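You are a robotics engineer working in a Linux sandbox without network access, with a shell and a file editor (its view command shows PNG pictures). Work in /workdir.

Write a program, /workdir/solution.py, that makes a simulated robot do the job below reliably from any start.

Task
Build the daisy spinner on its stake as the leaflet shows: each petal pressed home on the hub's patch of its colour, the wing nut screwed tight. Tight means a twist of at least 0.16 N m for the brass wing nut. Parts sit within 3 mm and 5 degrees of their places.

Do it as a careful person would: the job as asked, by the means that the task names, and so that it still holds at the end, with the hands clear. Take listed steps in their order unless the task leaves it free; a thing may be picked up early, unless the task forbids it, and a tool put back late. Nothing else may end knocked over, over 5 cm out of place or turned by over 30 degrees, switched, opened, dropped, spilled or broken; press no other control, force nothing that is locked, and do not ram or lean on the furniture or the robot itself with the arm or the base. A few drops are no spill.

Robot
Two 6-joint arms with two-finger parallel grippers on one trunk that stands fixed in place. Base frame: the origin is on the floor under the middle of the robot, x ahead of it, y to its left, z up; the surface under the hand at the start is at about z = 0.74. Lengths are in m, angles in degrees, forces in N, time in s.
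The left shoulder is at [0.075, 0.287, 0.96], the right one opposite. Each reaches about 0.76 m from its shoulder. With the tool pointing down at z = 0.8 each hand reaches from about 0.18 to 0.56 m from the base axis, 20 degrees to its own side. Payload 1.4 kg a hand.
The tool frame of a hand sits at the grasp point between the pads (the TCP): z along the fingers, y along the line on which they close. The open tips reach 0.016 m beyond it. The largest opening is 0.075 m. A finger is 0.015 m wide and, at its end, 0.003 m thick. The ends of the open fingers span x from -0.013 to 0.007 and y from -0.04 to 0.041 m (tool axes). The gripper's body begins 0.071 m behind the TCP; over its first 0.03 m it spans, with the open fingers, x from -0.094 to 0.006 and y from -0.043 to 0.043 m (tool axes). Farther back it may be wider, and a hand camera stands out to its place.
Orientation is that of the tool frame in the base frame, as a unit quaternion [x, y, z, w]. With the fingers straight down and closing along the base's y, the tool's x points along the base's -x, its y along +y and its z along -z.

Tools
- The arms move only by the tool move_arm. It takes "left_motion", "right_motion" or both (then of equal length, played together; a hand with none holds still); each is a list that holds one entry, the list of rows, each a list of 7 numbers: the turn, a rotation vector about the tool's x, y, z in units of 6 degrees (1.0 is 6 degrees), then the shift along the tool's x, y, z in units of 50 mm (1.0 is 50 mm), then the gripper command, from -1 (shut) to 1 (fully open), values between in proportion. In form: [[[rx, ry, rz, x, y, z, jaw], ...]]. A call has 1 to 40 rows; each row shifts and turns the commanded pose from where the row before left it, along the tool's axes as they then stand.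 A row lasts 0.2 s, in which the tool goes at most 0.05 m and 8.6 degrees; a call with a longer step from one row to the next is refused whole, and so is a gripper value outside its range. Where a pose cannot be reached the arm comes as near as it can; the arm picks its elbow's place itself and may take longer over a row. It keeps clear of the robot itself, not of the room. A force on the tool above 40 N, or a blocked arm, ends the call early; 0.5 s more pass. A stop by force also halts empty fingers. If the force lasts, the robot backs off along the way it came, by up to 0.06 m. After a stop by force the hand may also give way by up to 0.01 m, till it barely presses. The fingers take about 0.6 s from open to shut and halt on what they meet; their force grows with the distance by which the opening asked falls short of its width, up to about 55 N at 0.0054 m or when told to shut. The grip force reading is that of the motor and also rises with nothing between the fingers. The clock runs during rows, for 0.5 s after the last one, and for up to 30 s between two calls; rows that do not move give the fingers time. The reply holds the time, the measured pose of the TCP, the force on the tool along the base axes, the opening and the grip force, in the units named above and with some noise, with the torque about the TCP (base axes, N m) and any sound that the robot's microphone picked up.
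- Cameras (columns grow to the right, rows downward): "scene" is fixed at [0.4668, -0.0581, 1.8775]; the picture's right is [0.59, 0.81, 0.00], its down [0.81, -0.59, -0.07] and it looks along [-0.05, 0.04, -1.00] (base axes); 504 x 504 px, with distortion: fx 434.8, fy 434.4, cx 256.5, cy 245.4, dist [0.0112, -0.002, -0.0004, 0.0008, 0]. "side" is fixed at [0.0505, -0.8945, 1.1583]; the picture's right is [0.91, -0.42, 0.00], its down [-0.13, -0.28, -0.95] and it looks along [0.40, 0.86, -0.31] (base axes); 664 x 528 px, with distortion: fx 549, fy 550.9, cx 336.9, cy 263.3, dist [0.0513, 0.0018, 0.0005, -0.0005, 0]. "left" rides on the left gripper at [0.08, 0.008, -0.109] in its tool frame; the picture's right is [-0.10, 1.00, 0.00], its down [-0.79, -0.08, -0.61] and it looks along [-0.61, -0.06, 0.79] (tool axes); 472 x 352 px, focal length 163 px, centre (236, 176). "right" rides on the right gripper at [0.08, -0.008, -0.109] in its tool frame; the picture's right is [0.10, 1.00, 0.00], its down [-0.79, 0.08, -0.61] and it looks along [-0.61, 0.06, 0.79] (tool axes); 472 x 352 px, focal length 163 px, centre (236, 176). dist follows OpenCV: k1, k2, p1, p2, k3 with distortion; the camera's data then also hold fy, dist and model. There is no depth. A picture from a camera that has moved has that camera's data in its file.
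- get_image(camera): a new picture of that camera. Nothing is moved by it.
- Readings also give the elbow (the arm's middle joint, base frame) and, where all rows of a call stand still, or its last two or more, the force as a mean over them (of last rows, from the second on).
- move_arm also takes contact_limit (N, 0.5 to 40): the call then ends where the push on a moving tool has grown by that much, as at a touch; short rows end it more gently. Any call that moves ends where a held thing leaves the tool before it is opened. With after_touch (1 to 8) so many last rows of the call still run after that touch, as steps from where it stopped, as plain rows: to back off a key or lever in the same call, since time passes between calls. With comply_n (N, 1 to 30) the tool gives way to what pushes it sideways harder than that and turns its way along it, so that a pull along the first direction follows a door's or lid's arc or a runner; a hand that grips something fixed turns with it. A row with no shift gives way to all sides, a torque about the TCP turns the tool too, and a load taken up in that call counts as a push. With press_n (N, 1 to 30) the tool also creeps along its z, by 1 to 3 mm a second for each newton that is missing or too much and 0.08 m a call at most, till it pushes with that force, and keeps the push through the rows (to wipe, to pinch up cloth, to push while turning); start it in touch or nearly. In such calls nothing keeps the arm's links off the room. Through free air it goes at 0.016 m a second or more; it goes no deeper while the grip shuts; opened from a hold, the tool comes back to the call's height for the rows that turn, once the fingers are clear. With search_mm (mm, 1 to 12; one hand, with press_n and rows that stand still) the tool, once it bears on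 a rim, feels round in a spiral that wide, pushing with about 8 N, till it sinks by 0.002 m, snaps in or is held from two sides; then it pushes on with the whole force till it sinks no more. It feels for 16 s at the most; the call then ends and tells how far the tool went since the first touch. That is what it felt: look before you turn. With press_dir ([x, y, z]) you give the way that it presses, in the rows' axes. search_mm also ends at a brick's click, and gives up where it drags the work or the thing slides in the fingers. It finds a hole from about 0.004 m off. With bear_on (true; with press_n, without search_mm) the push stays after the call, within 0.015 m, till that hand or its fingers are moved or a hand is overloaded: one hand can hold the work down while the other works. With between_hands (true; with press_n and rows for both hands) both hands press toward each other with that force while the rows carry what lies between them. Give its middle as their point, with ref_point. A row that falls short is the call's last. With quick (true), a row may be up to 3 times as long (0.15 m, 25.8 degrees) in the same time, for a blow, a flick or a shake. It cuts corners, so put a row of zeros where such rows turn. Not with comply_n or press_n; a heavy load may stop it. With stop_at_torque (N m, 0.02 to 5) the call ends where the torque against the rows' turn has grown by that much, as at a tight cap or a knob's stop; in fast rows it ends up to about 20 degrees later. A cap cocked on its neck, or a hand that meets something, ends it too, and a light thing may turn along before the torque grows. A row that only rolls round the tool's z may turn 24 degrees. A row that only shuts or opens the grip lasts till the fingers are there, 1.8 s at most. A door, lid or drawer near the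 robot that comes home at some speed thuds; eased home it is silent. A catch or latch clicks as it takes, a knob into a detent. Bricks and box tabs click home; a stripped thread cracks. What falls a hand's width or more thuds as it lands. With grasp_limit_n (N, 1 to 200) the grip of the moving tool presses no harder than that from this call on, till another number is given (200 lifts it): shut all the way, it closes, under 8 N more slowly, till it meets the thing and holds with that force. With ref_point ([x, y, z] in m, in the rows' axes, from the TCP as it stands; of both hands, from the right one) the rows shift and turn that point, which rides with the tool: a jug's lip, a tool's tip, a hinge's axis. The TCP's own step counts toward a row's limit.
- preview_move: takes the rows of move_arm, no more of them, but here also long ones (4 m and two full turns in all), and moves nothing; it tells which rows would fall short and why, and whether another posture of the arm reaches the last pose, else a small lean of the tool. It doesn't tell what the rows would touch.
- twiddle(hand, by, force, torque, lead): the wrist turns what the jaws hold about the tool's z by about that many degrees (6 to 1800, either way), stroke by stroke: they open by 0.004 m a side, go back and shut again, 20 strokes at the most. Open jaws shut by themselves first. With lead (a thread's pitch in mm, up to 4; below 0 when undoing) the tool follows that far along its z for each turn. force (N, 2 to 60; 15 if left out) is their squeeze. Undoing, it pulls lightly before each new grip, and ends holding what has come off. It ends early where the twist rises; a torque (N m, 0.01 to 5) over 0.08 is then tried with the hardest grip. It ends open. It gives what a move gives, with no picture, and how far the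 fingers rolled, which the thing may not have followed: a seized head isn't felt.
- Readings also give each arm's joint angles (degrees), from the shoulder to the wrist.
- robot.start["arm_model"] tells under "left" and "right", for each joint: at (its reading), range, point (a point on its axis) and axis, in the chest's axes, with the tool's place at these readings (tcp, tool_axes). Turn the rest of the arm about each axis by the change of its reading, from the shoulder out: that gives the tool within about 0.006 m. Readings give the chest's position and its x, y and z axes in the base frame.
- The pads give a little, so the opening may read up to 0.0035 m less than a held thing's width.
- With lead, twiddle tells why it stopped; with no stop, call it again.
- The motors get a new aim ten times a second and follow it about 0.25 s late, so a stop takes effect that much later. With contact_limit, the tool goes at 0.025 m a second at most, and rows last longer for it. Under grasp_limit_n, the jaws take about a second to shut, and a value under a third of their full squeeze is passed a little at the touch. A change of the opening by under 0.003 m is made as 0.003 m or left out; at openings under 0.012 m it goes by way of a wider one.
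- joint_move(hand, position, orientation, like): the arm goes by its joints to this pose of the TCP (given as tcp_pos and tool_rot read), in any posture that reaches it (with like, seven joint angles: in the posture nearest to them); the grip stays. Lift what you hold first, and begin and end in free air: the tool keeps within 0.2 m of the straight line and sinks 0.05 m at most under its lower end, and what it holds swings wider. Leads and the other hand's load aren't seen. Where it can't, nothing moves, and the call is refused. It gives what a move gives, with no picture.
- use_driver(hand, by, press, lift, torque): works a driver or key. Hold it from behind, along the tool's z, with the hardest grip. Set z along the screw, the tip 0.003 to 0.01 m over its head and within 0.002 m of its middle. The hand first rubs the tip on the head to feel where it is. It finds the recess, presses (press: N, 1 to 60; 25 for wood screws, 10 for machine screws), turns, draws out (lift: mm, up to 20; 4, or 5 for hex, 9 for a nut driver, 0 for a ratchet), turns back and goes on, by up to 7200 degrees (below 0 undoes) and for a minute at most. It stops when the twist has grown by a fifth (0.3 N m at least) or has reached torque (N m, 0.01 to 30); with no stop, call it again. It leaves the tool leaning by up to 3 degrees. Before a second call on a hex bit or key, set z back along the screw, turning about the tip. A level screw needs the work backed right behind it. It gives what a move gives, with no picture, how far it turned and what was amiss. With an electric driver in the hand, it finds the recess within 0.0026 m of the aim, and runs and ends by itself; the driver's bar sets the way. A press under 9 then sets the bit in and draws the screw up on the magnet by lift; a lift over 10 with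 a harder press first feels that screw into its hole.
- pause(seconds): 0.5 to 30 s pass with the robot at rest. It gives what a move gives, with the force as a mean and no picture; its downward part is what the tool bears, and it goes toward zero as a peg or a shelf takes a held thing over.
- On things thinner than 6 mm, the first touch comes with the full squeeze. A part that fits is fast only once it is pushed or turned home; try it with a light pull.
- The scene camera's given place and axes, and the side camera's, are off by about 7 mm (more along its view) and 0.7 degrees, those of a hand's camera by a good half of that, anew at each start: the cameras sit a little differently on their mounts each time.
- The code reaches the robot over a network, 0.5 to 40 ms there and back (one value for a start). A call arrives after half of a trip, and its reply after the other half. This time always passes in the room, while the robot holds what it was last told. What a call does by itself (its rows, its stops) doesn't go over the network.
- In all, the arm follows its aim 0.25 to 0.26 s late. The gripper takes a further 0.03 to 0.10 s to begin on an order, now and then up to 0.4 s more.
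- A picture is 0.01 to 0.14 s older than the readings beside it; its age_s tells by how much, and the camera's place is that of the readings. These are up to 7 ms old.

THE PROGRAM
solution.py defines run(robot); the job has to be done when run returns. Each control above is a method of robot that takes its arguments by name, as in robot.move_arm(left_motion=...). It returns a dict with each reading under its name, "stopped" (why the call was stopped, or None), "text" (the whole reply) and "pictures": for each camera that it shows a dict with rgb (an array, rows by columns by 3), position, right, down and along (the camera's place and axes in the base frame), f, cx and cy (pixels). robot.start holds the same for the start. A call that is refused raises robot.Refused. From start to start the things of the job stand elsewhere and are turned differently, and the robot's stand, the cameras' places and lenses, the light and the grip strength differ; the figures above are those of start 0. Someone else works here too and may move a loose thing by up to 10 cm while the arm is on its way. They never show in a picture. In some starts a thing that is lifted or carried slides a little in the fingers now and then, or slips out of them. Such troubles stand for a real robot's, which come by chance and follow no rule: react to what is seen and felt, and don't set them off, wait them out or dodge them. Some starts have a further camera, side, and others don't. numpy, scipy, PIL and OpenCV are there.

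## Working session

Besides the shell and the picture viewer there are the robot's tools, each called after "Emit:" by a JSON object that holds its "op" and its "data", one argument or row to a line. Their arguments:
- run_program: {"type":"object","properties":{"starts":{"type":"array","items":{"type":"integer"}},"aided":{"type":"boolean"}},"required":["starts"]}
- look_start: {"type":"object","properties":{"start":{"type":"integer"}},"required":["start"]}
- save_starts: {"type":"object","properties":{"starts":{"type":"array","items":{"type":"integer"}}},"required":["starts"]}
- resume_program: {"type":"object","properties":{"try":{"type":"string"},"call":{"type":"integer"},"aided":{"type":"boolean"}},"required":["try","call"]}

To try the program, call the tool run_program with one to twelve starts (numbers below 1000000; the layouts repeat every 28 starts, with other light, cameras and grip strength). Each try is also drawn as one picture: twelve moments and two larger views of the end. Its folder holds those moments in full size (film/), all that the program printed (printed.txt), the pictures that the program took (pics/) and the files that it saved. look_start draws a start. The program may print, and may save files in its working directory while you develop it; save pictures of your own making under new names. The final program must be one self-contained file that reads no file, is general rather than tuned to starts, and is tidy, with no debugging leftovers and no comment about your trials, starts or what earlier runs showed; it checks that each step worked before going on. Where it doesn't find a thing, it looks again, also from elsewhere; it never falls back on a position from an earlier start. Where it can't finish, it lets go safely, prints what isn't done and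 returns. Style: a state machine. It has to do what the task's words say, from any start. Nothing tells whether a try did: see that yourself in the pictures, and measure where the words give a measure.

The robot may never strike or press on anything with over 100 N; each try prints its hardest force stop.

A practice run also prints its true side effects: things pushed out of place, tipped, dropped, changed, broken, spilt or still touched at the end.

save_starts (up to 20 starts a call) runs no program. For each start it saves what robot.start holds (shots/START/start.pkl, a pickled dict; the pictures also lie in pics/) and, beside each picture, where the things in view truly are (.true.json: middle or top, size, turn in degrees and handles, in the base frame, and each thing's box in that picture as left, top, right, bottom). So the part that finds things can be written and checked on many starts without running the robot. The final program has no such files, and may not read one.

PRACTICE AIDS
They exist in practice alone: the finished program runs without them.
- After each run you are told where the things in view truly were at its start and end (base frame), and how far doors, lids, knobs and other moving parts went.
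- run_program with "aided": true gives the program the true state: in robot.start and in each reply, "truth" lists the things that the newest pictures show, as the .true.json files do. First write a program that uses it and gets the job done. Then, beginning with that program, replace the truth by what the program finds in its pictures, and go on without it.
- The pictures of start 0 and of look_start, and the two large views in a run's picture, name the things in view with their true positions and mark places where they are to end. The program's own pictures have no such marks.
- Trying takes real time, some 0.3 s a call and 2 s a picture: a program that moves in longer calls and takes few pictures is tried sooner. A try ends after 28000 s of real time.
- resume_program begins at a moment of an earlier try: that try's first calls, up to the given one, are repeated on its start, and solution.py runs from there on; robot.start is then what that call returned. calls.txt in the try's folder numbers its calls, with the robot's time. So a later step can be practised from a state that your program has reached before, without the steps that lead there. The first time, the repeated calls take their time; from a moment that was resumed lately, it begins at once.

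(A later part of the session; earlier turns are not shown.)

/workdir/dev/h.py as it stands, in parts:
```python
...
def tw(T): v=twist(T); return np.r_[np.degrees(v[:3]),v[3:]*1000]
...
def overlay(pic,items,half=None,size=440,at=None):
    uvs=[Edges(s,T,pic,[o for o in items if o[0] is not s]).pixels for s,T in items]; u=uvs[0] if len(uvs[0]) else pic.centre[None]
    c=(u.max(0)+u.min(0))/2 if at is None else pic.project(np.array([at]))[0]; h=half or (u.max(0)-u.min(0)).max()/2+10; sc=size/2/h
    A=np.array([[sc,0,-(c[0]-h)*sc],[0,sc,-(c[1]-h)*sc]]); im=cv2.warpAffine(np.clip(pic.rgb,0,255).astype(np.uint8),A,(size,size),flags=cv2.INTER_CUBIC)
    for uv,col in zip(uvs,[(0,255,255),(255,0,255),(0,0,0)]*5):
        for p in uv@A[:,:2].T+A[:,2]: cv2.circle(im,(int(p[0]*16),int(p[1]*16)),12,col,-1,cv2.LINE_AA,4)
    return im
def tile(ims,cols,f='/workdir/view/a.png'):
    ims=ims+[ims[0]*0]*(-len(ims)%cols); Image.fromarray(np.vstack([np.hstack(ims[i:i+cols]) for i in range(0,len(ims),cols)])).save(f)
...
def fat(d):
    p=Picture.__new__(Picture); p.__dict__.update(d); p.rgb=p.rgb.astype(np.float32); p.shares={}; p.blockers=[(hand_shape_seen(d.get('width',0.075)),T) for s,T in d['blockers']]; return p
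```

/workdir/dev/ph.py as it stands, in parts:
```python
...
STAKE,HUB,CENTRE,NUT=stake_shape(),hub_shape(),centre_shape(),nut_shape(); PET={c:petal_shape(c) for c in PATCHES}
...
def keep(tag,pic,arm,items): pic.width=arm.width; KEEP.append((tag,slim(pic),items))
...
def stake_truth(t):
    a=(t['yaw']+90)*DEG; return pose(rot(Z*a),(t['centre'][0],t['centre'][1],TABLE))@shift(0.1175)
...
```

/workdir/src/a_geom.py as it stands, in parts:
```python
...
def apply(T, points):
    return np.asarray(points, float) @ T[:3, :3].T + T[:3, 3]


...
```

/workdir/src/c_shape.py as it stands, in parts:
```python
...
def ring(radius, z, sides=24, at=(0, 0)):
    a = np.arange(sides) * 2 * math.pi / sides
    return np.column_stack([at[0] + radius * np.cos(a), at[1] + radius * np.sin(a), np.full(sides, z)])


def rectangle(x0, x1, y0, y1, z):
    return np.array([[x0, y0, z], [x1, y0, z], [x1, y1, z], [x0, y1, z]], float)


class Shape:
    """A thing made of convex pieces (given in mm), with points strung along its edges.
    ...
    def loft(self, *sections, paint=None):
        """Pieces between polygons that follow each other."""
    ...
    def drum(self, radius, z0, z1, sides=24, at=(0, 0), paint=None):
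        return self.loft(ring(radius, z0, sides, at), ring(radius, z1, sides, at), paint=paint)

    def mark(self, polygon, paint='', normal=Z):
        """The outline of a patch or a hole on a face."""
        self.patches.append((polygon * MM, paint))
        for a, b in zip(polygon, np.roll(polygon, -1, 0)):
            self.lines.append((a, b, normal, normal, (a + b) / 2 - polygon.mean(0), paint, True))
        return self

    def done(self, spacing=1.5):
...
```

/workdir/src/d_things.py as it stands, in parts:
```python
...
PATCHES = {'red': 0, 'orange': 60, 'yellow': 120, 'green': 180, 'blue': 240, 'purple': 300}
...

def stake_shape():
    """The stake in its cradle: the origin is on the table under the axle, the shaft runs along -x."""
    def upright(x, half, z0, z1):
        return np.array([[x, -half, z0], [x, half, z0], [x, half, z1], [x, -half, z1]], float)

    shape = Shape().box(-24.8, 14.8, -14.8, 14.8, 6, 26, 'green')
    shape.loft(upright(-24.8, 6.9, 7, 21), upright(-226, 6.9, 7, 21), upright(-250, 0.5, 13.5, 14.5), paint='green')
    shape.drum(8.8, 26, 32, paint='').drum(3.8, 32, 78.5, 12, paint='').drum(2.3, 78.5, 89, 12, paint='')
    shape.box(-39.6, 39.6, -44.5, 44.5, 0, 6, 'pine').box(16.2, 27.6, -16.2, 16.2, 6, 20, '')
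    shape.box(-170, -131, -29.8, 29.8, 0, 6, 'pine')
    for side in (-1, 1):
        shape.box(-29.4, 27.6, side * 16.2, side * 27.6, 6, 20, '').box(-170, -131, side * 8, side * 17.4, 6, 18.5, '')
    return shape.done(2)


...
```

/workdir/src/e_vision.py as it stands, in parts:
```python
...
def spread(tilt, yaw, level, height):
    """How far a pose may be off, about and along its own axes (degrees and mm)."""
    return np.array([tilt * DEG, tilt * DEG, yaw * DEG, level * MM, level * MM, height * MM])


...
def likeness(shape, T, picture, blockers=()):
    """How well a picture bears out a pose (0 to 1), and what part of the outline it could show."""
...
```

```bash
cd /workdir && cat src/f_arm.py dev/h.py dev/ph.py solution.py
```

```text
# ---------------------------------------------------------------- the arms

STIFFNESS = np.array([80.0, 80, 80, 10, 10, 10])
STICKING = np.radians([0.22, 0.75, 0.45, 0.35, 0.35, 0.35])
WIDEST = 0.075
MOUNTS = {'left': untwist(np.array([-0.4965, -0.5473, 1.6016, 0.08, 0.0079, -0.1092])),
          'right': untwist(np.array([-0.5335, -0.4837, 1.4155, 0.08, -0.0079, -0.1088]))}
# joint offsets, shift of the arm's foot, play in the turret
USUAL_ERROR = np.r_[np.zeros(9), 0.12 * DEG]
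ERROR_SPREAD = np.r_[np.radians([1.0, 0.7, 0.7, 3, 3, 3]), 0.015, 0.015, 0.012, 0.08 * DEG]


class Setback(Exception):
    """A step did not go as planned."""


class Arm:
    """One arm. Poses are true ones: the readings' errors are learnt from the hand's camera."""

    def __init__(self, robot, side):
        self.robot, self.side = robot, side
        self.error, self.mount, self.sightings = USUAL_ERROR.copy(), MOUNTS[side], []
        self.table_colour = None
        self.slack, self.bias, self.lead = 0.0, np.zeros(6), np.zeros(6)
        self.joints = None
        self.take(robot.start)
        self.command, self.opening = self.read_pose, WIDEST

    def take(self, reply):
        side = self.side
        self.reply = reply
        self.read_pose = pose(Rotation.from_quat(reply[side + '_tool_rot']).as_matrix(), reply[side + '_tcp_pos'])
        self.width = reply[side + '_gripper_width']
        self.force = np.array(reply.get(side + '_mean force', reply[side + '_wrist_force']))
        self.moment = np.array(reply[side + '_moment'])
        angles, k = np.radians(reply[side + '_joint angles']), SIDES[side]
        q = np.array([-k * angles[0], angles[1], angles[3] - 90 * DEG, angles[4],
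                      k * (angles[5] - 90 * DEG), -k * angles[6]])
        weights = np.r_[[1.0] * 3, [4.0] * 3]
        miss = twist(inv(forward(side, q)) @ self.read_pose) * weights
        J = jacobian(side, q) * weights[:, None]
        q += np.linalg.solve(J.T @ J + np.eye(6), J.T @ miss)
        if self.joints is not None:
            self.slack = float(np.clip(self.slack + (q[0] - self.joints[0]) / max(self.error[9], 0.03 * DEG), -1, 1))
        self.joints = q

    def true_pose(self, q, slack, error=None):
        error = self.error if error is None else error
        q = q + error[:6]
        q[0] -= slack * error[9]
        return shift(*error[6:9]) @ forward(self.side, q)

    @property
    def pose(self):
        return self.true_pose(self.joints, self.slack)

    def solve(self, T):
        """The joint readings at which the tool truly is at T, or None."""
        q = inverse(self.side, shift(*-self.error[6:9]) @ T)
        return None if q is None else q - self.error[:6]

    # seeing

    def look(self):
        data = self.robot.get_image(camera=self.side)['pictures'][self.side]
        blockers = [(hand_shape_seen(self.width), inv(self.mount))]
        picture = Picture(data, self.pose @ self.mount, blockers, self.table_colour)
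        picture.joints, picture.slack = self.joints, self.slack
        self.table_colour = picture.table_colour
        return picture

    def find_mount(self):
        """Finds where the camera sits on the hand, from the outline of the fingers."""
        picture = self.look()
        picture.blockers = []
        shape, expected = fingers_shape(self.width), self.pose @ self.mount @ inv(MOUNTS[self.side])
        T, _ = fit(shape, expected, [picture], spread(0.3, 0.3, 4, 4), COARSE + FINE)
        self.mount = inv(T) @ picture.pose
        return likeness(shape, T, picture)[0]

    def learn(self, picture, seen, firmness, truly):
        """Corrects the readings' errors by a thing that was seen at one pose and is known to be at another."""
        doubt = np.linalg.inv(firmness) + np.diag(spread(0.15, 0.12, 0.4, 0.4) ** 2)
        weights = np.linalg.inv(np.linalg.cholesky(doubt))
        self.sightings.append((picture.joints, picture.slack, self.mount @ inv(picture.pose) @ seen, inv(truly), weights))

        def misses(error):
            return np.array([w @ twist(back @ self.true_pose(q, slack, error) @ held)
                             for q, slack, held, back, w in self.sightings])

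        for _ in range(3):
            now = misses(self.error)
            J = np.stack([(misses(self.error + 1e-3 * step) - now) / 1e-3 for step in np.diag(ERROR_SPREAD)], 2)
            trust = 1 / np.sqrt(1 + np.sum(now ** 2, 1) / 24) if len(now) > 3 else np.ones(len(now))
            J, now = (J * trust[:, None, None]).reshape(-1, 10), (now * trust[:, None]).ravel()
            off = (self.error - USUAL_ERROR) / ERROR_SPREAD
            self.error = self.error - ERROR_SPREAD * np.linalg.solve(J.T @ J + np.eye(10), J.T @ now + off)
        picture.pose = self.true_pose(picture.joints, picture.slack) @ self.mount
        return misses(self.error)

    # moving

    def rows(self, commands):
        rows, at = [], self.command
        for T in commands:
            distance, angle = gap(at, T)
            count = max(1, math.ceil(max(distance / 0.048, angle / (8.3 * DEG))))
            for step in [between(at, T, (i + 1) / count) for i in range(count)]:
                move = twist(inv(at) @ step)
                rows.append([float(v) for v in np.r_[move[:3] / (6 * DEG), move[3:] / 0.05, 2 * self.opening / WIDEST - 1]])
                at = step
        return rows

    def play(self, commands, **options):
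        """Sends commanded poses, one to a row."""
        rows = self.rows(commands)
        self.command = commands[-1]
        for first in range(0, len(rows), 40):
            reply = self.robot.move_arm(**{self.side + '_motion': [rows[first:first + 40]]}, **options)
            self.take(reply)
            if reply['stopped'] or 'out of reach' in reply['text']:
                self.command, self.lead = self.read_pose, np.zeros(6)
                raise Setback(f"the {self.side} arm was stopped: {reply['stopped'] or 'out of reach'}")

    def commands(self, way, force=None, torque=None):
        """The commands that take the soft, sticking joints along a way while the tool pushes."""
        commands, at = [], self.joints.copy()
        at[0] -= self.slack * self.error[9]
        for q in way:
            going = abs(q - at) > 0.03 * DEG
            self.lead = np.where(going, np.sign(q - at) * (STICKING + np.eye(6)[0] * self.error[9]), self.lead)
            at = np.where(going, q, at)
            aim = q + self.lead + self.bias
            if force is not None:
                R = self.true_pose(q, 0)[:3, :3]
                wrench = np.r_[R.T @ (np.zeros(3) if torque is None else torque), R.T @ force]
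                aim = aim + jacobian(self.side, q + self.error[:6]).T @ wrench / STIFFNESS
            commands.append(forward(self.side, np.clip(aim, LOW - 2.5 * DEG, HIGH + 2.5 * DEG)))
        return commands

    def follow(self, way, free=True, **options):
        """Goes along a list of joint readings; in free air it learns how the joints hang."""
        self.play(self.commands(list(way) + [way[-1]]), **options)
        if free:
            wanted = way[-1] + np.eye(6)[0] * self.slack * self.error[9]
            self.bias = np.clip(self.bias + 0.4 * np.clip(wanted - self.joints, -0.6 * DEG, 0.6 * DEG), -2 * DEG, 2 * DEG)

    def line(self, T, pace, start=None):
        """The joint readings along a straight line, at this pace in m/s."""
        start = self.pose if start is None else start
        distance, angle = gap(start, T)
        count = max(1, math.ceil(max(distance, 0.2 * angle) / (0.2 * pace)))
        way = [self.solve(between(start, T, (i + 1) / count)) for i in range(count)]
        if min(room(q) for q in way) < -2 * DEG:
            raise Setback(f'the {self.side} arm cannot reach along that line')
        return way

    def move(self, T, pace=0.1, free=True):
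        self.follow(self.line(T, pace), free)

    def arc(self, goal, start=None):
        """The joint readings of an even swing of all joints."""
        start = self.joints if start is None else start
        count = max(1, math.ceil(abs(goal - start) @ (0.45, 0.4, 0.3, 0.2, 0.2, 0.15) / 0.055),
                    math.ceil(abs(goal - start).max() / (7 * DEG)))
        return [start + (goal - start) * (i + 1) / count for i in range(count)]

    def allowed(self, way):
        """Whether the robot will go this way, as far as its own body is concerned."""
        rows = self.rows([forward(self.side, q) for q in way])[:40]
        return 'fall short' not in self.robot.preview_move(**{self.side + '_motion': [rows]})['text']

    def grip(self, opening, force=None):
        self.opening = float(np.clip(opening, 0, WIDEST))
        self.play([self.command], **({} if force is None else {'grasp_limit_n': force}))


def hand_shape_seen(opening):
    """What the hand's camera sees of the hand."""
    shape = Shape()
    for side in (-1, 1):
        shape.loft(*finger_sections(side, opening))
    return shape.box(-95, 8, -46, 46, -101, -61).drum(36, -200, -101, 8, (-44, 0)).done()


"""dev harness: the src modules, a logging robot, drawing"""
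import glob, pickle, time, sys, os
for _f in sorted(glob.glob('/workdir/src/*.py')): exec(compile(open(_f).read(),_f,'exec'))
np.set_printoptions(precision=2, suppress=True, linewidth=190)
from PIL import Image
def down(yaw,pitch=0,p=(0,0,0),roll=0): return pose(rot(Z*yaw)@rot(X*roll)@rot(-Y*pitch)@np.diag([-1.,1,-1]),p)
def tw(T): v=twist(T); return np.r_[np.degrees(v[:3]),v[3:]*1000]
def ypr(T): return np.r_[Rotation.from_matrix(T[:3,:3]).as_euler('ZYX',degrees=True),T[:3,3]*1000]
def overlay(pic,items,half=None,size=440,at=None):
    uvs=[Edges(s,T,pic,[o for o in items if o[0] is not s]).pixels for s,T in items]; u=uvs[0] if len(uvs[0]) else pic.centre[None]
    c=(u.max(0)+u.min(0))/2 if at is None else pic.project(np.array([at]))[0]; h=half or (u.max(0)-u.min(0)).max()/2+10; sc=size/2/h
    A=np.array([[sc,0,-(c[0]-h)*sc],[0,sc,-(c[1]-h)*sc]]); im=cv2.warpAffine(np.clip(pic.rgb,0,255).astype(np.uint8),A,(size,size),flags=cv2.INTER_CUBIC)
    for uv,col in zip(uvs,[(0,255,255),(255,0,255),(0,0,0)]*5):
        for p in uv@A[:,:2].T+A[:,2]: cv2.circle(im,(int(p[0]*16),int(p[1]*16)),12,col,-1,cv2.LINE_AA,4)
    return im
def tile(ims,cols,f='/workdir/view/a.png'):
    ims=ims+[ims[0]*0]*(-len(ims)%cols); Image.fromarray(np.vstack([np.hstack(ims[i:i+cols]) for i in range(0,len(ims),cols)])).save(f)
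class Spy:
    """passes calls on; keeps the newest truth and counts calls"""
    def __init__(s,r): s.r=r; s.start=r.start; s.Refused=r.Refused; s.n=0; s.truth={t['name']:t for t in r.start.get('truth',[])}; s.last=None
    def __getattr__(s,name):
        def f(**k):
            r=getattr(s.r,name)(**k); s.n+=1; s.last=r
            s.truth.update({t['name']:t for t in r.get('truth',[])})
            for l in r['text'].split('\n'):
                if any(w in l for w in ('sound','heard','click','thud','crack','left the','slid')): print('   !',s.n,l[:200])
            return r
        return f
def slim(p):
    import copy; q=copy.copy(p); q.shares={}; q.rgb=q.rgb.astype(np.float16); q.blockers=[(None,T) for s,T in p.blockers]; return q.__dict__
def fat(d):
    p=Picture.__new__(Picture); p.__dict__.update(d); p.rgb=p.rgb.astype(np.float32); p.shares={}; p.blockers=[(hand_shape_seen(d.get('width',0.075)),T) for s,T in d['blockers']]; return p
"""dev: helpers for the physics trials"""
exec(open('/workdir/dev/h.py').read())
STAKE,HUB,CENTRE,NUT=stake_shape(),hub_shape(),centre_shape(),nut_shape(); PET={c:petal_shape(c) for c in PATCHES}
KEEP=[]
def keep(tag,pic,arm,items): pic.width=arm.width; KEEP.append((tag,slim(pic),items))
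def dump(**k): pickle.dump((KEEP,k),open('keep.pkl','wb'))
def radial(arm,p): return heading(np.array(p)-TURRET*(1,SIDES[arm.side],1))
def gaze(R,p,d): return pose(R[:3,:3],np.array(p)-R[:3,:3]@(np.array([0.08,0,-0.109])+d*np.array([-0.25,0,0.968])))
def swing(arm,T):
    q=arm.solve(T)
    if room(q)<0: return False
    way=arm.arc(q)
    if not arm.allowed(way): return False
    arm.follow(way); return True
def park(arm,arms):
    k=SIDES[arm.side]; T=down(k*60*DEG,0,(0.2,k*0.55,0.97))
    r=arm.robot.joint_move(hand=arm.side,position=[float(v) for v in T[:3,3]],orientation=[float(v) for v in Rotation.from_matrix(T[:3,:3]).as_quat()])
    arm.take(r); arm.command=T; print('park',np.degrees(inverse(arm.side,T)-arm.joints),r['time_s'])
def nudge(shape,T,pic,rad=30):
    best=(-1,T); C=pic.pose
    e=Edges(shape,T,pic,coloured=True); px=e.pixels.copy()
    for dx in range(-rad,rad+1,3):
        for dy in range(-rad,rad+1,3):
            e.pixels=px+(dx,dy); s=e.colour_along(np.array([-2.5,2.5])); v=(s[:,0]-s[:,1]).mean()
            if v>best[0]: best=(v,dx,dy)
    return C@pose(rot([-best[2]/pic.f,best[1]/pic.f,0]))@inv(C)@T
def calibrate(arm,S,verbose=True):
    p=apply(S,[-0.04,0,0.02]); n=0
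    for yaw,pitch,roll,d in ((0,10,0,0.28),(70,0,0,0.24),(-70,0,0,0.24),(0,30,0,0.22),(90,-10,-25,0.23),(-90,-10,25,0.23),(30,20,0,0.21)):
        for extra in (0,10,20):
            R=pose(rot(Z*radial(arm,p))@rot(-Y*extra*DEG))@down(yaw*DEG,pitch*DEG,roll=roll*DEG)
            if swing(arm,gaze(R,p,d)): break
        else: continue
        pic=arm.look(); T=nudge(STAKE,S,pic,30 if n<2 else 9); T,H=fit(STAKE,T,[pic],spread(4,4,15,15),COARSE+FINE); l=likeness(STAKE,T,pic); keep('stake',pic,arm,[('stake',T)])
        pre=tw(inv(S)@T)
        if l[0]>0.5: m=arm.learn(pic,T,H,S); n+=1
        if verbose: print('cal',yaw,pitch,roll,extra,np.round(l,2),pre)
    print(arm.side,'err',np.degrees(arm.error[:6]),arm.error[6:9]*1000,np.degrees(arm.error[9]),'miss',np.linalg.norm(m,axis=1))
def stake_truth(t):
    a=(t['yaw']+90)*DEG; return pose(rot(Z*a),(t['centre'][0],t['centre'][1],TABLE))@shift(0.1175)
def goto(arm,T,pace=0.05,tag=''):
    arm.move(T,pace); e=tw(inv(T)@arm.pose); print('  goto',tag,e,'bias',np.degrees(arm.bias)); return e
def state(arm,tag): print('  ',tag,'t',arm.reply['time_s'],'p',arm.pose[:3,3]*1000,'F',arm.force,'M',arm.moment,'w %.1f'%(arm.width*1000),arm.reply[arm.side+'_grip_force'])
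exec(open('/workdir/dev/ph.py').read())
def run(robot):
    robot=Spy(robot); A={h:Arm(robot,h) for h in SIDES}; out={}
    try:
        for a in A.values(): a.find_mount()
        for a in A.values(): park(a,0)
        sc=robot.get_image(camera='scene'); tr=dict(robot.truth); out['scene']=sc['pictures']['scene']; out['truth']=tr
        S=stake_truth(tr['spinner stake'])
        for h,a in A.items():
            k=SIDES[h]; swing(a,down(-k*20*DEG,0,(0.33,k*0.2,0.95))); calibrate(a,S,False)
            for name,t in tr.items():
                p=np.array(t['centre']); D=np.linalg.norm((p-TURRET*(1,k,1))[:2])
                if 'leaflet' in name or 'pot' in name or 'stake' in name or D>0.56 or (p[1]*k<-0.03): continue
                for yaw,pitch,d in ((-60,0,0.2),(50,15,0.185)):
                    for extra in (0,12,-12,25):
                        R=pose(rot(Z*radial(a,p))@rot(-Y*extra*DEG))@down(yaw*DEG,pitch*DEG); T=gaze(R,p,d)
                        if room(a.solve(T))<0 or room(a.solve(shift(z=0.06)@T))<0: continue
                        if not swing(a,shift(z=0.06)@T): continue
                        if swing(a,T): keep(name,a.look(),a,[])
                        swing(a,shift(z=0.06)@T); break
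            out[h]=dict(error=a.error,mount=a.mount,last=len(KEEP)); swing(a,down(-k*20*DEG,0,(0.33,k*0.2,0.95))); swing(a,down(k*60*DEG,0,(0.2,k*0.55,0.97)))
        a=A['left']
        for yaw in (0,90):
          for z in (0.76,0.80,0.85,0.9):
            lo,hi=0.12,0.36
            for i in range(6):
                m=(lo+hi)/2; q=inverse('left',down((yaw-30)*DEG,0,(m,0.1,z))); ok=room(q)>0 and a.allowed(a.arc(inverse('left',down(-30*DEG,0,(0.33,0.1,0.95))))+a.arc(q,inverse('left',down(-30*DEG,0,(0.33,0.1,0.95)))))
                lo,hi=(lo,m) if ok else (m,hi)
            print('limit',yaw-30,z,round(hi,3),end='; ')
    except Exception:
        import traceback; traceback.print_exc()
    dump(**out)
```

```bash
cd /workdir && ls runs runs/009_start1 && cat runs/009_start1/printed.txt | head -60 && cat runs/009_start1/solution.py 2>/dev/null | head -70; cat dev/vk.py; sed -n 1,60p dev/ba.py
```

```text
runs:
003_start1
004_start1
005_start1
006_start3
006_start34
006_start6
007_start1
008_start1
009_start1
010_start1
010_start12
010_start19
010_start3

runs/009_start1:
calls.txt
film
film.png
keep.pkl
pics
printed.txt
solution.py
0.9604956406503318 0.9503746510472266
park [-0.42  0.48  0.53  0.05  0.31 -0.53] 1.7
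park [ 0.23 -0.81  0.54  0.12  0.01  0.14] 3.5
cal 0 10 0 0 [0.79 0.89] [ -2.99  -1.71   2.54   5.64 -12.97   1.11]
cal 70 0 0 0 [0.78 0.75] [-0.02  0.21  0.02 -1.92  0.69 -0.08]
cal -70 0 0 0 [0.85 1.  ] [ 0.06  0.55 -0.1  -2.57 -1.03 -0.75]
cal 0 30 0 0 [0.71 0.75] [-1.12 -1.32  0.54  3.36 -2.63 -2.18]
cal 90 -10 -25 0 [0.7  0.79] [-0.19  0.07  0.12 -2.28 -0.95 -1.37]
cal -90 -10 25 0 [0.75 0.94] [-1.17  0.55 -0.31 -0.72 -0.44 -0.24]
cal 30 20 0 0 [0.73 0.62] [-0.19 -0.63  0.1   2.03  0.2  -0.74]
left err [-0.85 -0.09  0.62  2.52  1.32  1.87] [13.01 -0.09  3.14] 0.1446740558612341 miss [3.51 1.98 4.25 6.19 3.53 4.53 3.19]
  goto  [-0.13 -0.11 -0.01 -0.34  0.85  0.27] bias [ 0.02 -0.15 -0.08  0.11  0.02 -0.  ]
hub [-129.42   -0.25   -0.03  303.36  171.45  741.82] (0.8070158602932214, 1.0)
  goto  [-0.02 -0.03 -0.06  0.17  0.02  0.63] bias [ 0.01 -0.17 -0.13  0.19  0.02  0.01]
hub [-129.36   -0.3    -0.    302.97  171.53  741.73] (0.8512568653001014, 0.9297520661157025)
  goto  [-0.04 -0.03 -0.01  1.09 -0.76 -1.3 ] bias [ 0.01  0.02 -0.26  0.15  0.01  0.02]
   pre t 46.5 p [301.86 172.27 772.53] F [-0.5 -0.3  1.4] M [-0.02  0.01  0.  ] w 40.0 0.1
hub [-129.24   -0.19    0.05  302.95  171.18  741.77]
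   gripped t 48.1 p [300.29 172.34 770.53] F [-0.51  0.1   2.34] M [0.01 0.05 0.08] w 22.0 25.3
  goto  [ 0.17  0.14  0.05  0.12 -0.26  0.08] bias [ 0.01 -0.04 -0.21  0.08  0.04 -0.01]
   lifted t 50.1 p [300.   172.36 890.45] F [-0.6  0.  -1.1] M [ 0.01 -0.04 -0.01] w 21.6 31.3
held [ 0.08 -0.17 -4.06  0.34  0.41 -0.2 ] (0.8166609711957761, 0.7948717948717948)
True
  goto  [-0.03 -0.34 -0.08 -0.88 -0.89  1.76] bias [ 0.   -0.24 -0.24  0.13 -0.02 -0.07]
rel [  0.1   -0.4  -46.18   1.29  -0.47  92.18] stake [-0.03  0.02 -0.1   1.54 -0.92  0.5 ]
   down 0.085 t 57.7 p [472.47  49.22 850.34] F [ 1.2 -0.5  0.1] M [ 0.   -0.03  0.01] w 21.6 30.9
      rel [ -0.05   0.17 -46.4   -0.77   0.03  81.31]
   down 0.075 t 58.8 p [472.99  48.98 840.23] F [ 0.8 -0.1  0.1] M [-0.02  0.05  0.01] w 21.6 31.5
      rel [  0.27   0.15 -45.96  -0.19  -0.05  71.21]
   down 0.065 t 60.0 p [473.17  48.67 835.  ] F [ 0.8 -0.4  0.3] M [0.01 0.01 0.01] w 21.6 31.6
      rel [ -0.08   0.02 -46.14  -0.02  -0.55  65.97]
   down 0.055 t 61.3 p [473.68  49.71 823.27] F [-0.5  0.4 -0.1] M [ 0.06  0.03 -0.01] w 21.6 31.8
      rel [  0.    -0.03 -46.15   0.53   0.52  54.25]
   down 0.040 t 62.8 p [473.87  49.24 807.82] F [1.3 0.1 2.2] M [0.01 0.01 0.07] w 21.6 31.2
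      rel [  0.11  -0.26 -46.28   0.85   0.04  38.81]
   down 0.028 t 64.2 p [473.72  48.64 806.91] F [2.6 0.2 6.8] M [0.08 0.01 0.01] w 21.6 31.2
      rel [ -0.09  -0.43 -46.39   0.74  -0.68  37.9 ]
rel [ -0.06  -0.39 -46.53   0.7   -0.72  37.93]
   open t 69.8 p [473.36  48.64 806.68] F [-1.09  1.33  4.54] M [ 0.05 -0.02  0.03] w 31.0 0.0
  goto  [ 0.35 -0.16  0.05 -0.63 -1.23  2.02] bias [ 0.   -0.12 -0.48  0.37  0.03 -0.09]
rel [  0.11   0.61 -44.76  -2.16  -1.25  29.38]
{'name': 'spinner hub', 'centre': [0.475, 0.049, 0.864], 'size': [0.088, 0.088, 0.024], 'yaw': -47.0, 'tilt': 1, 'foot_top_z': [0.851, 0.877]} calls 52
exec(open('/workdir/dev/ph.py').read())
def run(robot):
    robot=Spy(robot); L,R=Arm(robot,'left'),Arm(robot,'right'); tr=dict(robot.truth)
    try:
        print(L.find_mount(),R.find_mount()); park(R,0); park(L,0)
        S=stake_truth(tr['spinner stake']); a=L; calibrate(a,S)
        t=tr['spinner hub']; H=pose(rot(Z*t['yaw']*DEG),(t['centre'][0],t['centre'][1],TABLE)); yaw=radial(a,H[:3,3])-40*DEG
        swing(a,down(yaw,0,H[:3,3]+0.12*Z)); a.grip(0.04)
        for z in (0.09,0.06):
            goto(a,down(yaw,0,H[:3,3]+z*Z),0.1); pic=a.look(); H0=H; H,F=fit(HUB,H,[pic],spread(1,3,4,2),COARSE[2:]+FINE); print('hub',ypr(H),likeness(HUB,H,pic)); keep('hub',pic,a,[('hub',H)])
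        G=down(yaw,0,H[:3,3]+(0.0135+TIP)*Z); goto(a,G,0.03); state(a,'pre'); pic=a.look(); H,F=fit(HUB,H,[pic],spread(1,3,4,2)); print('hub',ypr(H)); keep('hub',pic,a,[('hub',H)])
        a.grip(0,30); state(a,'gripped'); held=inv(a.pose)@H; held[1,3]=0
        goto(a,shift(z=0.12)@a.pose,0.1); state(a,'lifted')
        pic=a.look(); T,F=fit(HUB,a.pose@held,[pic],spread(3,3,3,3),COARSE[2:]+FINE); print('held',tw(inv(held)@inv(a.pose)@T),likeness(HUB,T,pic)); held=inv(a.pose)@T; keep('held',pic,a,[('hub',T)])
        yaw=radial(a,S[:3,3])+50*DEG
        def over(z): 
            D=down(yaw,0); h=D@held; return pose(rot(Z*heading(h[:3,0])),S[:3,3]+z*Z)@inv(held)
        print(swing(a,over(0.11))); goto(a,over(0.094),0.03)
        pic=a.look(); T,F=fit(HUB,a.pose@held,[pic],spread(3,3,3,3)); held=inv(a.pose)@T; S2,F=fit(STAKE,S,[pic],spread(0.2,0.3,2,1),blockers=[(HUB,T)]); print('rel',tw(inv(S)@T),'stake',tw(inv(S)@S2)); keep('over',pic,a,[('hub',T),('stake',S2)])
        for z in (0.085,0.075,0.065,0.055,0.04,0.028):
            a.move(over(z),0.02,free=False); state(a,'down %.3f'%z); print('      rel',tw(inv(S)@a.pose@held))
        pic=a.look(); T,F=fit(HUB,a.pose@held,[pic],spread(3,3,3,3)); print('rel',tw(inv(S)@T)); keep('on',pic,a,[('hub',T),('stake',S)])
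        a.grip(0.036); state(a,'open'); goto(a,shift(z=0.08)@a.pose,0.08)
        pic=a.look(); T,F=fit(HUB,T,[pic],spread(3,5,3,10),COARSE[2:]+FINE); print('rel',tw(inv(S)@T)); keep('on',pic,a,[('hub',T),('stake',S)])
        print(robot.truth['spinner hub'],'calls',robot.n)
        dump(arm={k:v for k,v in a.__dict__.items() if k not in('robot',)},S=S,H=T)
    except Exception:
        import traceback; traceback.print_exc(); dump()
exec(open('/workdir/dev/ph.py').read())
K,X_=pickle.load(open(sys.argv[1]+'/keep.pkl','rb')); SH=dict(stake=STAKE,hub=HUB,centre=CENTRE,nut=NUT,**PET)
sel=eval('K['+sys.argv[2]+']') if ':' in sys.argv[2] else [K[i] for i in eval('['+sys.argv[2]+']')]
half=float(sys.argv[3]) if len(sys.argv)>3 and float(sys.argv[3]) else None; ims=[]; size=int(sys.argv[4]) if len(sys.argv)>4 else 440
for tag,d,items in sel:
    im=overlay(fat(d),[(SH[n],T) for n,T in items],half,size); cv2.putText(im,tag,(4,14),0,0.5,(255,255,0)); ims.append(im)
tile(ims,min(len(ims),1760//size)); print(len(K))
exec(open('/workdir/dev/ph.py').read())
def upright(x,half,z0,z1): return np.array([[x,-half,z0],[x,half,z0],[x,half,z1],[x,-half,z1]],float)
def b_stake(p):
    s=Shape().box(p['hx0'],p['hx1'],-p['hw'],p['hw'],p['hz0'],p['hz'],'green')
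    s.loft(upright(p['hx0'],p['sw'],p['sz0'],p['sz1']),upright(p['sx'],p['sw'],p['sz0'],p['sz1']),upright(p['px'],0.5,(p['sz0']+p['sz1'])/2-.5,(p['sz0']+p['sz1'])/2+.5),paint='green')
    return s.drum(p['wr'],p['hz'],p['wz'],paint='').drum(p['ar'],p['wz'],p['az'],12,paint='').drum(p['tr'],p['az'],p['tz'],12,paint='')
def b_nest(p):
    s=Shape().box(-p['cx'],p['cx'],-p['cw'],p['cw'],0,p['cz'],'pine').box(p['ex'],p['ex1'],-p['ri'],p['ri'],p['cz'],p['rz'],'').box(p['qx0'],p['qx1'],-p['qw'],p['qw'],0,p['cz'],'pine')
    for k in (-1,1): s.box(p['rx0'],p['rx1'],k*p['ri'],k*p['ro'],p['cz'],p['rz'],'').box(p['qr0'],p['qr1'],k*p['qi'],k*p['qo'],p['cz'],p['qz'],'')
    return s
def b_hub(p):
    s=Shape().drum(p['R'],0,p['t'],48,paint='').drum(p['rb'],p['t'],p['h'],paint='').mark(ring(p['rh'],p['h'],12))
    for c,a in PATCHES.items():
        R=rot(Z*a*DEG); s.mark(rectangle(p['a0'],p['a1'],-p['w'],p['w'],p['pz'])@R.T,c)
        for r in (p['p1'],p['p2']): s.drum(p['rp'],p['t'],p['hp'],8,r*R[:2,0],paint='')
    return s
def b_petal(p,c='red'):
    s=Shape().box(p['x0'],p['x1'],-p['w'],p['w'],0,p['H'],c)
    for x in (-p['sep'],p['sep']): s.mark(ring(p['rh'],p['H'],10,(x,0)))
    half=[(p[f'b{i}'],p[f'v{i}']) for i in range(6)]; o=np.array(half+[(x,-y) for x,y in half[::-1]])
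    return s.loft(*[np.column_stack([o,np.full(len(o),z)])@rot(X*p['tw']*DEG).T+p['zc']*Z for z in (-p['th'],p['th'])],paint=c)
def b_centre(p): return Shape().loft(ring(p['r'],0,40),ring(p['r'],p['h'],40),ring(16,p['h1'],40),ring(4,p['h2'],40),paint='brown').mark(ring(p['rh'],p['h2'],12))
def b_nut(p):
    s=Shape().drum(p['r'],0,p['h'],20,paint='brass'); o=np.array([(7.5,p['az'])]+[(p[c+'x'],p[c+'z']) for c in 'bcdef']+[(7.5,p['gz'])])
    for k in (-1,1): s.loft(*[np.column_stack([k*o[:,0],np.full(len(o),y),o[:,1]]) for y in (-p['th'],p['th'])],paint='brass')
    return s
def b_rack(p):
    s=Shape().box(-p['a'],p['a'],-p['b'],p['b'],0,p['t'],'wood')
    for y in (-p['sp'],0,p['sp']): s.box(p['x0'],p['x1'],y-p['w'],y+p['w'],p['t'],p['h'],'')
    return s
PAR=dict(stake=dict(hx0=-24.8,hx1=14.8,hw=14.8,hz0=6,hz=26,sw=6.9,sz0=7,sz1=21,sx=-226,px=-250,wr=8.8,wz=36,ar=3.8,az=78.5,tr=2.3,tz=89),
 nest=dict(cx=39.6,cw=44.5,cz=6,ex=16.2,ex1=27.6,ri=16.2,ro=27.6,rz=20,rx0=-29.4,rx1=27.6,qx0=-170,qx1=-131,qr0=-170,qr1=-131,qw=29.8,qi=8,qo=17.4,qz=18.5),
 hub=dict(R=44,t=12,rb=12,h=24,rh=4,a0=16.5,a1=42.5,w=8,pz=12.2,p1=23.5,p2=34.5,rp=2.5,hp=20),
 petal=dict(x0=-12,x1=35,w=7,H=11.7,sep=5.5,rh=2.9,tw=27,zc=7.3,th=1.1,b0=36,v0=9,b1=48.8,v1=17.3,b2=70.9,v2=23.5,b3=91,v3=22.4,b4=104.5,v4=14,b5=110.5,v5=3),
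 centre=dict(r=28,h=9,h1=14,h2=16,rh=3.9),nut=dict(r=8.5,h=13.4,th=1.5,az=3,gz=10.8,bx=15.1,bz=2.4,cx=20,cz=8.1,dx=23,dz=20.2,ex=19.3,ez=24.8,fx=12.8,fz=21.2),
 rack=dict(a=60,b=90,t=8,sp=60,x0=-52,x1=31,w=4,h=23))
if os.path.exists('dev/par.pkl') and 'fresh' not in sys.argv: PAR=pickle.load(open('dev/par.pkl','rb'))
FIX={'stake':['hz0'],'centre':['h1']}
B=dict(stake=b_stake,nest=b_nest,hub=b_hub,petal=b_petal,centre=b_centre,nut=b_nut,rack=b_rack); SP=dict(stake=2,nest=2.5,hub=2,petal=1.5,centre=2,nut=1.2,rack=4)
def make(kind,col=None):
    s=(B[kind](PAR[kind],col) if col else B[kind](PAR[kind])).done(SP[kind])
    if kind=='centre': s.creased|=abs(s.points[:,2]-PAR[kind]['h']*MM)<0.1*MM
    return s
def lpts(m,line,part):
    a=np.array([l[0] for l in m.lines]); b=np.array([l[1] for l in m.lines]); return (a[line]+(b-a)[line]*part)*MM
def derivs(kind):
    m=B[kind](PAR[kind]); a=np.array([l[0] for l in m.lines]); b=np.array([l[1] for l in m.lines]); c=np.maximum(1,np.round(np.linalg.norm(b-a,axis=1)/SP[kind])).astype(int)
    line,part=np.repeat(np.arange(len(a)),c),np.concatenate([(np.arange(k)+.5)/k for k in c])[:,None]; P=lpts(m,line,part)
    return P,np.stack([(lpts(B[kind]({**PAR[kind],n:PAR[kind][n]+0.01}),line,part)-P)/0.01 for n in PAR[kind]],2)
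class FA(Arm):
    def __init__(s,side,error,mount): s.side,s.error,s.mount=side,error.copy(),mount
pics=[]; objs=[]; arms=[]
for r in (1,3,12,19):
    K,Xo=pickle.load(open(f'runs/010_start{r}/keep.pkl','rb')); A={h:FA(h,Xo[h]['error'],Xo[h]['mount']) for h in SIDES}; arms+=A.values(); mine=[]
    for i,(tag,d,it) in enumerate(K):
        p=fat(d); p.arm=A['left' if i<Xo['left']['last'] else 'right']; p.pose=p.arm.true_pose(p.joints,p.slack)@p.arm.mount; p.d=np.zeros(6); p.tag=tag; p.run=r; mine.append(p)
    pics+=mine
    for name,t in Xo['truth'].items():
        c=np.array(t['centre']); yaw=t['yaw']*DEG; flat=pose(rot(Z*yaw),(c[0],c[1],TABLE)); new=[]
        if 'stake' in name: new=[('stake',None,[stake_truth(t)]),('nest',None,[stake_truth(t)])]
```

```bash
cd /workdir && python3 -c "
import json,glob
for s in (1,):
    t=json.load(open(glob.glob(f'shots/{s}/pics/*scene.true.json')[0]))
    print(json.dumps(t)[:3500])
"
```

```text
{"time_s": 0.0, "things": [{"name": "spinner hub", "centre": [0.305, 0.17, 0.752], "size": [0.088, 0.088, 0.024], "yaw": -129.0, "tilt": 0, "foot_top_z": [0.74, 0.764], "box": [294, 254, 339, 295]}, {"name": "daisy centre", "centre": [0.557, -0.079, 0.748], "size": [0.056, 0.056, 0.016], "yaw": 40.0, "tilt": 0, "foot_top_z": [0.74, 0.756], "box": [148, 351, 179, 381]}, {"name": "red petal", "centre": [0.498, -0.153, 0.749], "size": [0.122, 0.043, 0.025], "yaw": -162.0, "tilt": 7, "foot_top_z": [0.733, 0.766], "box": [121, 302, 145, 361]}, {"name": "orange petal", "centre": [0.428, 0.317, 0.771], "size": [0.075, 0.11, 0.025], "yaw": 30.0, "tilt": 0, "foot_top_z": [0.758, 0.783], "box": [354, 323, 421, 349]}, {"name": "yellow petal", "centre": [0.267, -0.277, 0.748], "size": [0.075, 0.11, 0.025], "yaw": -82.0, "tilt": 13, "foot_top_z": [0.723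, 0.773], "box": [95, 204, 125, 249]}, {"name": "green petal", "centre": [0.224, 0.346, 0.748], "size": [0.122, 0.043, 0.025], "yaw": 52.0, "tilt": 13, "foot_top_z": [0.73, 0.766], "box": [383, 236, 433, 277]}, {"name": "blue petal", "centre": [0.381, -0.054, 0.748], "size": [0.075, 0.11, 0.025], "yaw": 83.0, "tilt": 13, "foot_top_z": [0.722, 0.774], "box": [173, 268, 225, 308]}, {"name": "purple petal", "centre": [0.427, 0.143, 0.748], "size": [0.075, 0.11, 0.025], "yaw": -10.0, "tilt": 22, "foot_top_z": [0.715, 0.782], "box": [262, 314, 326, 336]}, {"name": "brass wing nut", "centre": [0.28, -0.118, 0.748], "size": [0.046, 0.017, 0.025], "yaw": -73.0, "tilt": 90, "foot_top_z": [0.74, 0.757], "box": [169, 236, 191, 250]}, {"name": "spinner stake", "centre": [0.358, 0.05, 0.787], "size": [0.03, 0.265, 0.083], "yaw": -90.0, "tilt": 0, "foot_top_z": [0.746, 0.829], "box": [232, 232, 266, 344]}, {"name": "right petal rack", "centre": [0.427, -0.229, 0.754], "size": [0.12, 0.18, 0.029], "yaw": -99.0, "tilt": 0, "foot_top_z": [0.74, 0.769], "box": [57, 250, 154, 342]}, {"name": "left petal rack", "centre": [0.365, 0.309, 0.754], "size": [0.12, 0.18, 0.029], "yaw": 90.0, "tilt": 0, "foot_top_z": [0.74, 0.769], "box": [348, 268, 418, 359]}, {"name": "daisy spinner leaflet", "centre": [0.724, 0.12, 0.873], "size": [0.42, 0.193, 0.265], "yaw": -93.0, "tilt": 0, "foot_top_z": [0.74, 1.005], "box": [92, 395, 403, 506]}]}
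```

```bash
cd /workdir && python3 - <<'EOF'
import re
s=open('src/d_things.py').read()
i=s.index('def stake_shape')
s=s[:i]+'''def cradle_shape():
    """The origin is on the table under the axle's place, and the stake's shaft lies along -x."""
    shape = Shape().box(-39.6, 39.6, -44.5, 44.5, 0, 5.3, 'pine').box(17, 28.1, -16.1, 16.1, 5.3, 18.8, '')
    shape.box(-170, -130.9, -29.6, 29.6, 0, 5.3, 'pine')
    for side in (-1, 1):
        shape.box(-29.1, 28.1, side * 16.1, side * 27.5, 5.3, 18.8, '')
        shape.box(-170, -130.9, side * 7.9, side * 17.6, 5.3, 17.1, '')
    return shape.done(2.5)


def stake_shape():
    """The origin is on the table under the axle, and the shaft lies along -x."""
    def upright(x, half, z0, z1):
        return np.array([[x, -half, z0], [x, half, z0], [x, half, z1], [x, -half, z1]], float)

    shape = Shape().box(-25, 14.6, -14.7, 14.7, 6, 25.2, 'green')
    shape.loft(upright(-25, 6.8, 6.8, 19.6), upright(-228, 6.8, 6.8, 19.6), upright(-252, 0.5, 12.7, 13.7), paint='green')
    return shape.drum(9, 25.2, 37.6, paint='').drum(3.87, 37.6, 78, 12, paint='').drum(2.2, 78, 88.8, 12, paint='').done(2)


def rack_shape():
    """The origin is under its middle, and petals on it point along x."""
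    shape = Shape().box(-60, 60, -90, 90, 0, 7.3, 'wood')
    for y in (-62, 0, 62):
        shape.box(-51.8, 29.8, y - 3.7, y + 3.7, 7.3, 22.3, '')
        for x in (-46.5, -35.5):
            shape.drum(2, 22.3, 29, 6, (x, y))
    return shape.done(4)


def hub_shape():
    """The origin is under its middle, and x points to the red patch."""
    shape = Shape().drum(44.2, 0, 11.8, 48, paint='').drum(12.1, 11.8, 23.8, paint='').mark(ring(4.2, 23.8, 12))
    for colour, angle in PATCHES.items():
        R = rot(Z * angle * DEG)
        shape.mark(rectangle(16.6, 42.8, -8, 8, 12) @ R.T, colour)
        for radius in (23.55, 34.6):
            shape.drum(2.5, 11.8, 19.6, 8, radius * R[:2, 0], paint='')
    return shape.done(2)


def petal_shape(colour):
    """The origin is under the root, between its two holes, and x points along the blade."""
    shape = Shape().box(-11.9, 33, -6.9, 6.9, 0, 11.5, colour)
    for x in (-5.5, 5.5):
        shape.mark(ring(2.87, 11.5, 10, (x, 0)))
    half = [(33.1, 7.4), (48.4, 17), (70.3, 23.55), (90.3, 22), (104.2, 13.1), (109.8, 0.8)]
    blade = np.array(half + [(x, -y) for x, y in half[::-1]])
    faces = [np.column_stack([blade, np.full(len(blade), z)]) @ rot(X * 27.7 * DEG).T + 7.2 * Z for z in (-0.9, 0.9)]
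    return shape.loft(*faces, paint=colour).done()


def centre_shape():
    """The origin is under its middle."""
    shape = Shape().loft(ring(28, 0, 40), ring(28, 9.5, 40), ring(16, 14.1, 40), ring(4, 15.8, 40), paint='brown')
    shape.mark(ring(4.15, 15.8, 12)).done()
    shape.creased |= abs(shape.points[:, 2] - 9.5 * MM) < 0.1 * MM
    return shape


def nut_shape():
    """The origin is in the middle of its foot, z is its axis and the wings stand out along x."""
    shape = Shape().drum(8.45, 0, 14, 20, paint='brass')
    wing = np.array([(7.5, 3.1), (15.05, 2.2), (19.9, 8.2), (22.7, 20.2), (18.8, 24.6), (12.7, 21.2), (7.5, 12.2)])
    for side in (-1, 1):
        shape.loft(*[np.column_stack([side * wing[:, 0], np.full(len(wing), y), wing[:, 1]]) for y in (-1.6, 1.6)],
                   paint='brass')
    return shape.done(1.2)


'''
open('src/d_things.py','w').write(s)
p=open('dev/ph.py').read()
p=p.replace("STAKE,HUB,CENTRE,NUT=stake_shape(),hub_shape(),centre_shape(),nut_shape()","CRADLE,RACK,STAKE,HUB,CENTRE,NUT=cradle_shape(),rack_shape(),stake_shape(),hub_shape(),centre_shape(),nut_shape()")
open('dev/ph.py','w').write(p)
v=open('dev/vk.py').read().replace("SH=dict(stake=STAKE,","SH=dict(cradle=CRADLE,rack=RACK,stake=STAKE,")
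open('dev/vk.py','w').write(v)
EOF
python3 - <<'EOF'
exec(open('/workdir/dev/ph.py').read())
K,Xo=pickle.load(open('/workdir/runs/010_start1/keep.pkl','rb'))
S=stake_truth(Xo['truth']['spinner stake']); ims=[]
for tag,d,it in K:
    if tag!='stake': continue
    p=fat(d); T=it[0][1]
    C,F=fit(CRADLE,T,[p],spread(2,2,4,4),COARSE[2:]+FINE,blockers=[(STAKE,T)])
    T2,F2=fit(STAKE,C,[p],spread(2,2,4,4),COARSE[2:]+FINE,blockers=[(CRADLE,C)])
    print(tw(inv(C)@T2),np.round(likeness(CRADLE,C,p,[(STAKE,T2)]),2),np.round(likeness(STAKE,T2,p,[(CRADLE,C)]),2),np.sqrt(np.diag(np.linalg.inv(F)))*np.r_[[57.3]*3,[1000]*3])
    ims.append(overlay(p,[(STAKE,T2),(CRADLE,C)],45,440,apply(C,[0,0,0.04])))
tile(ims[:8],4)
EOF
```

```text
[-0.34 -0.35  0.22  0.82 -0.59 -2.  ] [0.81 0.87] [0.82 0.68] [0.53 0.46 0.13 0.15 0.24 0.54]
[ 1.49 -1.56  0.09  0.77  0.57  0.78] [0.85 0.78] [0.76 0.64] [0.61 0.44 0.11 0.13 0.17 0.48]
[-2.04  0.19 -0.04 -0.14 -0.8  -0.61] [0.83 0.91] [0.84 0.84] [0.51 0.33 0.1  0.14 0.18 0.59]
[-0.76  0.56 -0.18 -1.48 -1.37 -2.54] [0.78 0.75] [0.76 0.53] [0.31 0.27 0.16 0.22 0.22 0.33]
[-1.41  1.5  -0.13 -1.16  0.18  0.99] [0.72 0.81] [0.77 0.56] [0.44 0.36 0.1  0.14 0.18 0.37]
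[-1.27  1.4  -0.31  0.92 -1.78 -4.34] [0.82 0.77] [0.82 0.79] [0.44 0.36 0.11 0.18 0.17 0.41]
[-0.51  0.55 -0.26 -0.37 -0.77  0.72] [0.84 0.61] [0.71 0.57] [0.57 0.58 0.36 0.63 0.16 0.72]
[ 1.03 -0.48 -0.34  1.07  1.2  -2.26] [0.79 0.86] [0.86 0.62] [0.46 0.38 0.17 0.21 0.26 0.46]
[ 0.4  -0.38 -0.21  0.04 -0.15  0.94] [0.85 0.89] [0.84 0.84] [0.49 0.39 0.12 0.18 0.22 0.58]
[-0.11 -0.    0.21 -0.98 -0.1   2.72] [0.86 0.71] [0.65 0.6 ] [0.64 0.53 0.12 0.16 0.18 0.48]
[ 0.85 -0.54 -0.24  1.53  1.64 -2.1 ] [0.85 0.77] [0.85 0.5 ] [0.32 0.28 0.19 0.19 0.23 0.34]
[ 1.04 -1.03 -0.42  0.84  0.96 -1.89] [0.81 0.83] [0.77 0.49] [0.45 0.38 0.11 0.17 0.18 0.42]
[ 0.98  0.7   0.14  0.92  0.94 -1.96] [0.86 0.78] [0.77 0.54] [0.49 0.41 0.12 0.14 0.2  0.41]
[ 0.74  0.43  0.25  0.01  1.4  -1.98] [0.87 0.85] [0.84 0.82] [0.34 0.26 0.14 0.16 0.23 0.38]
```

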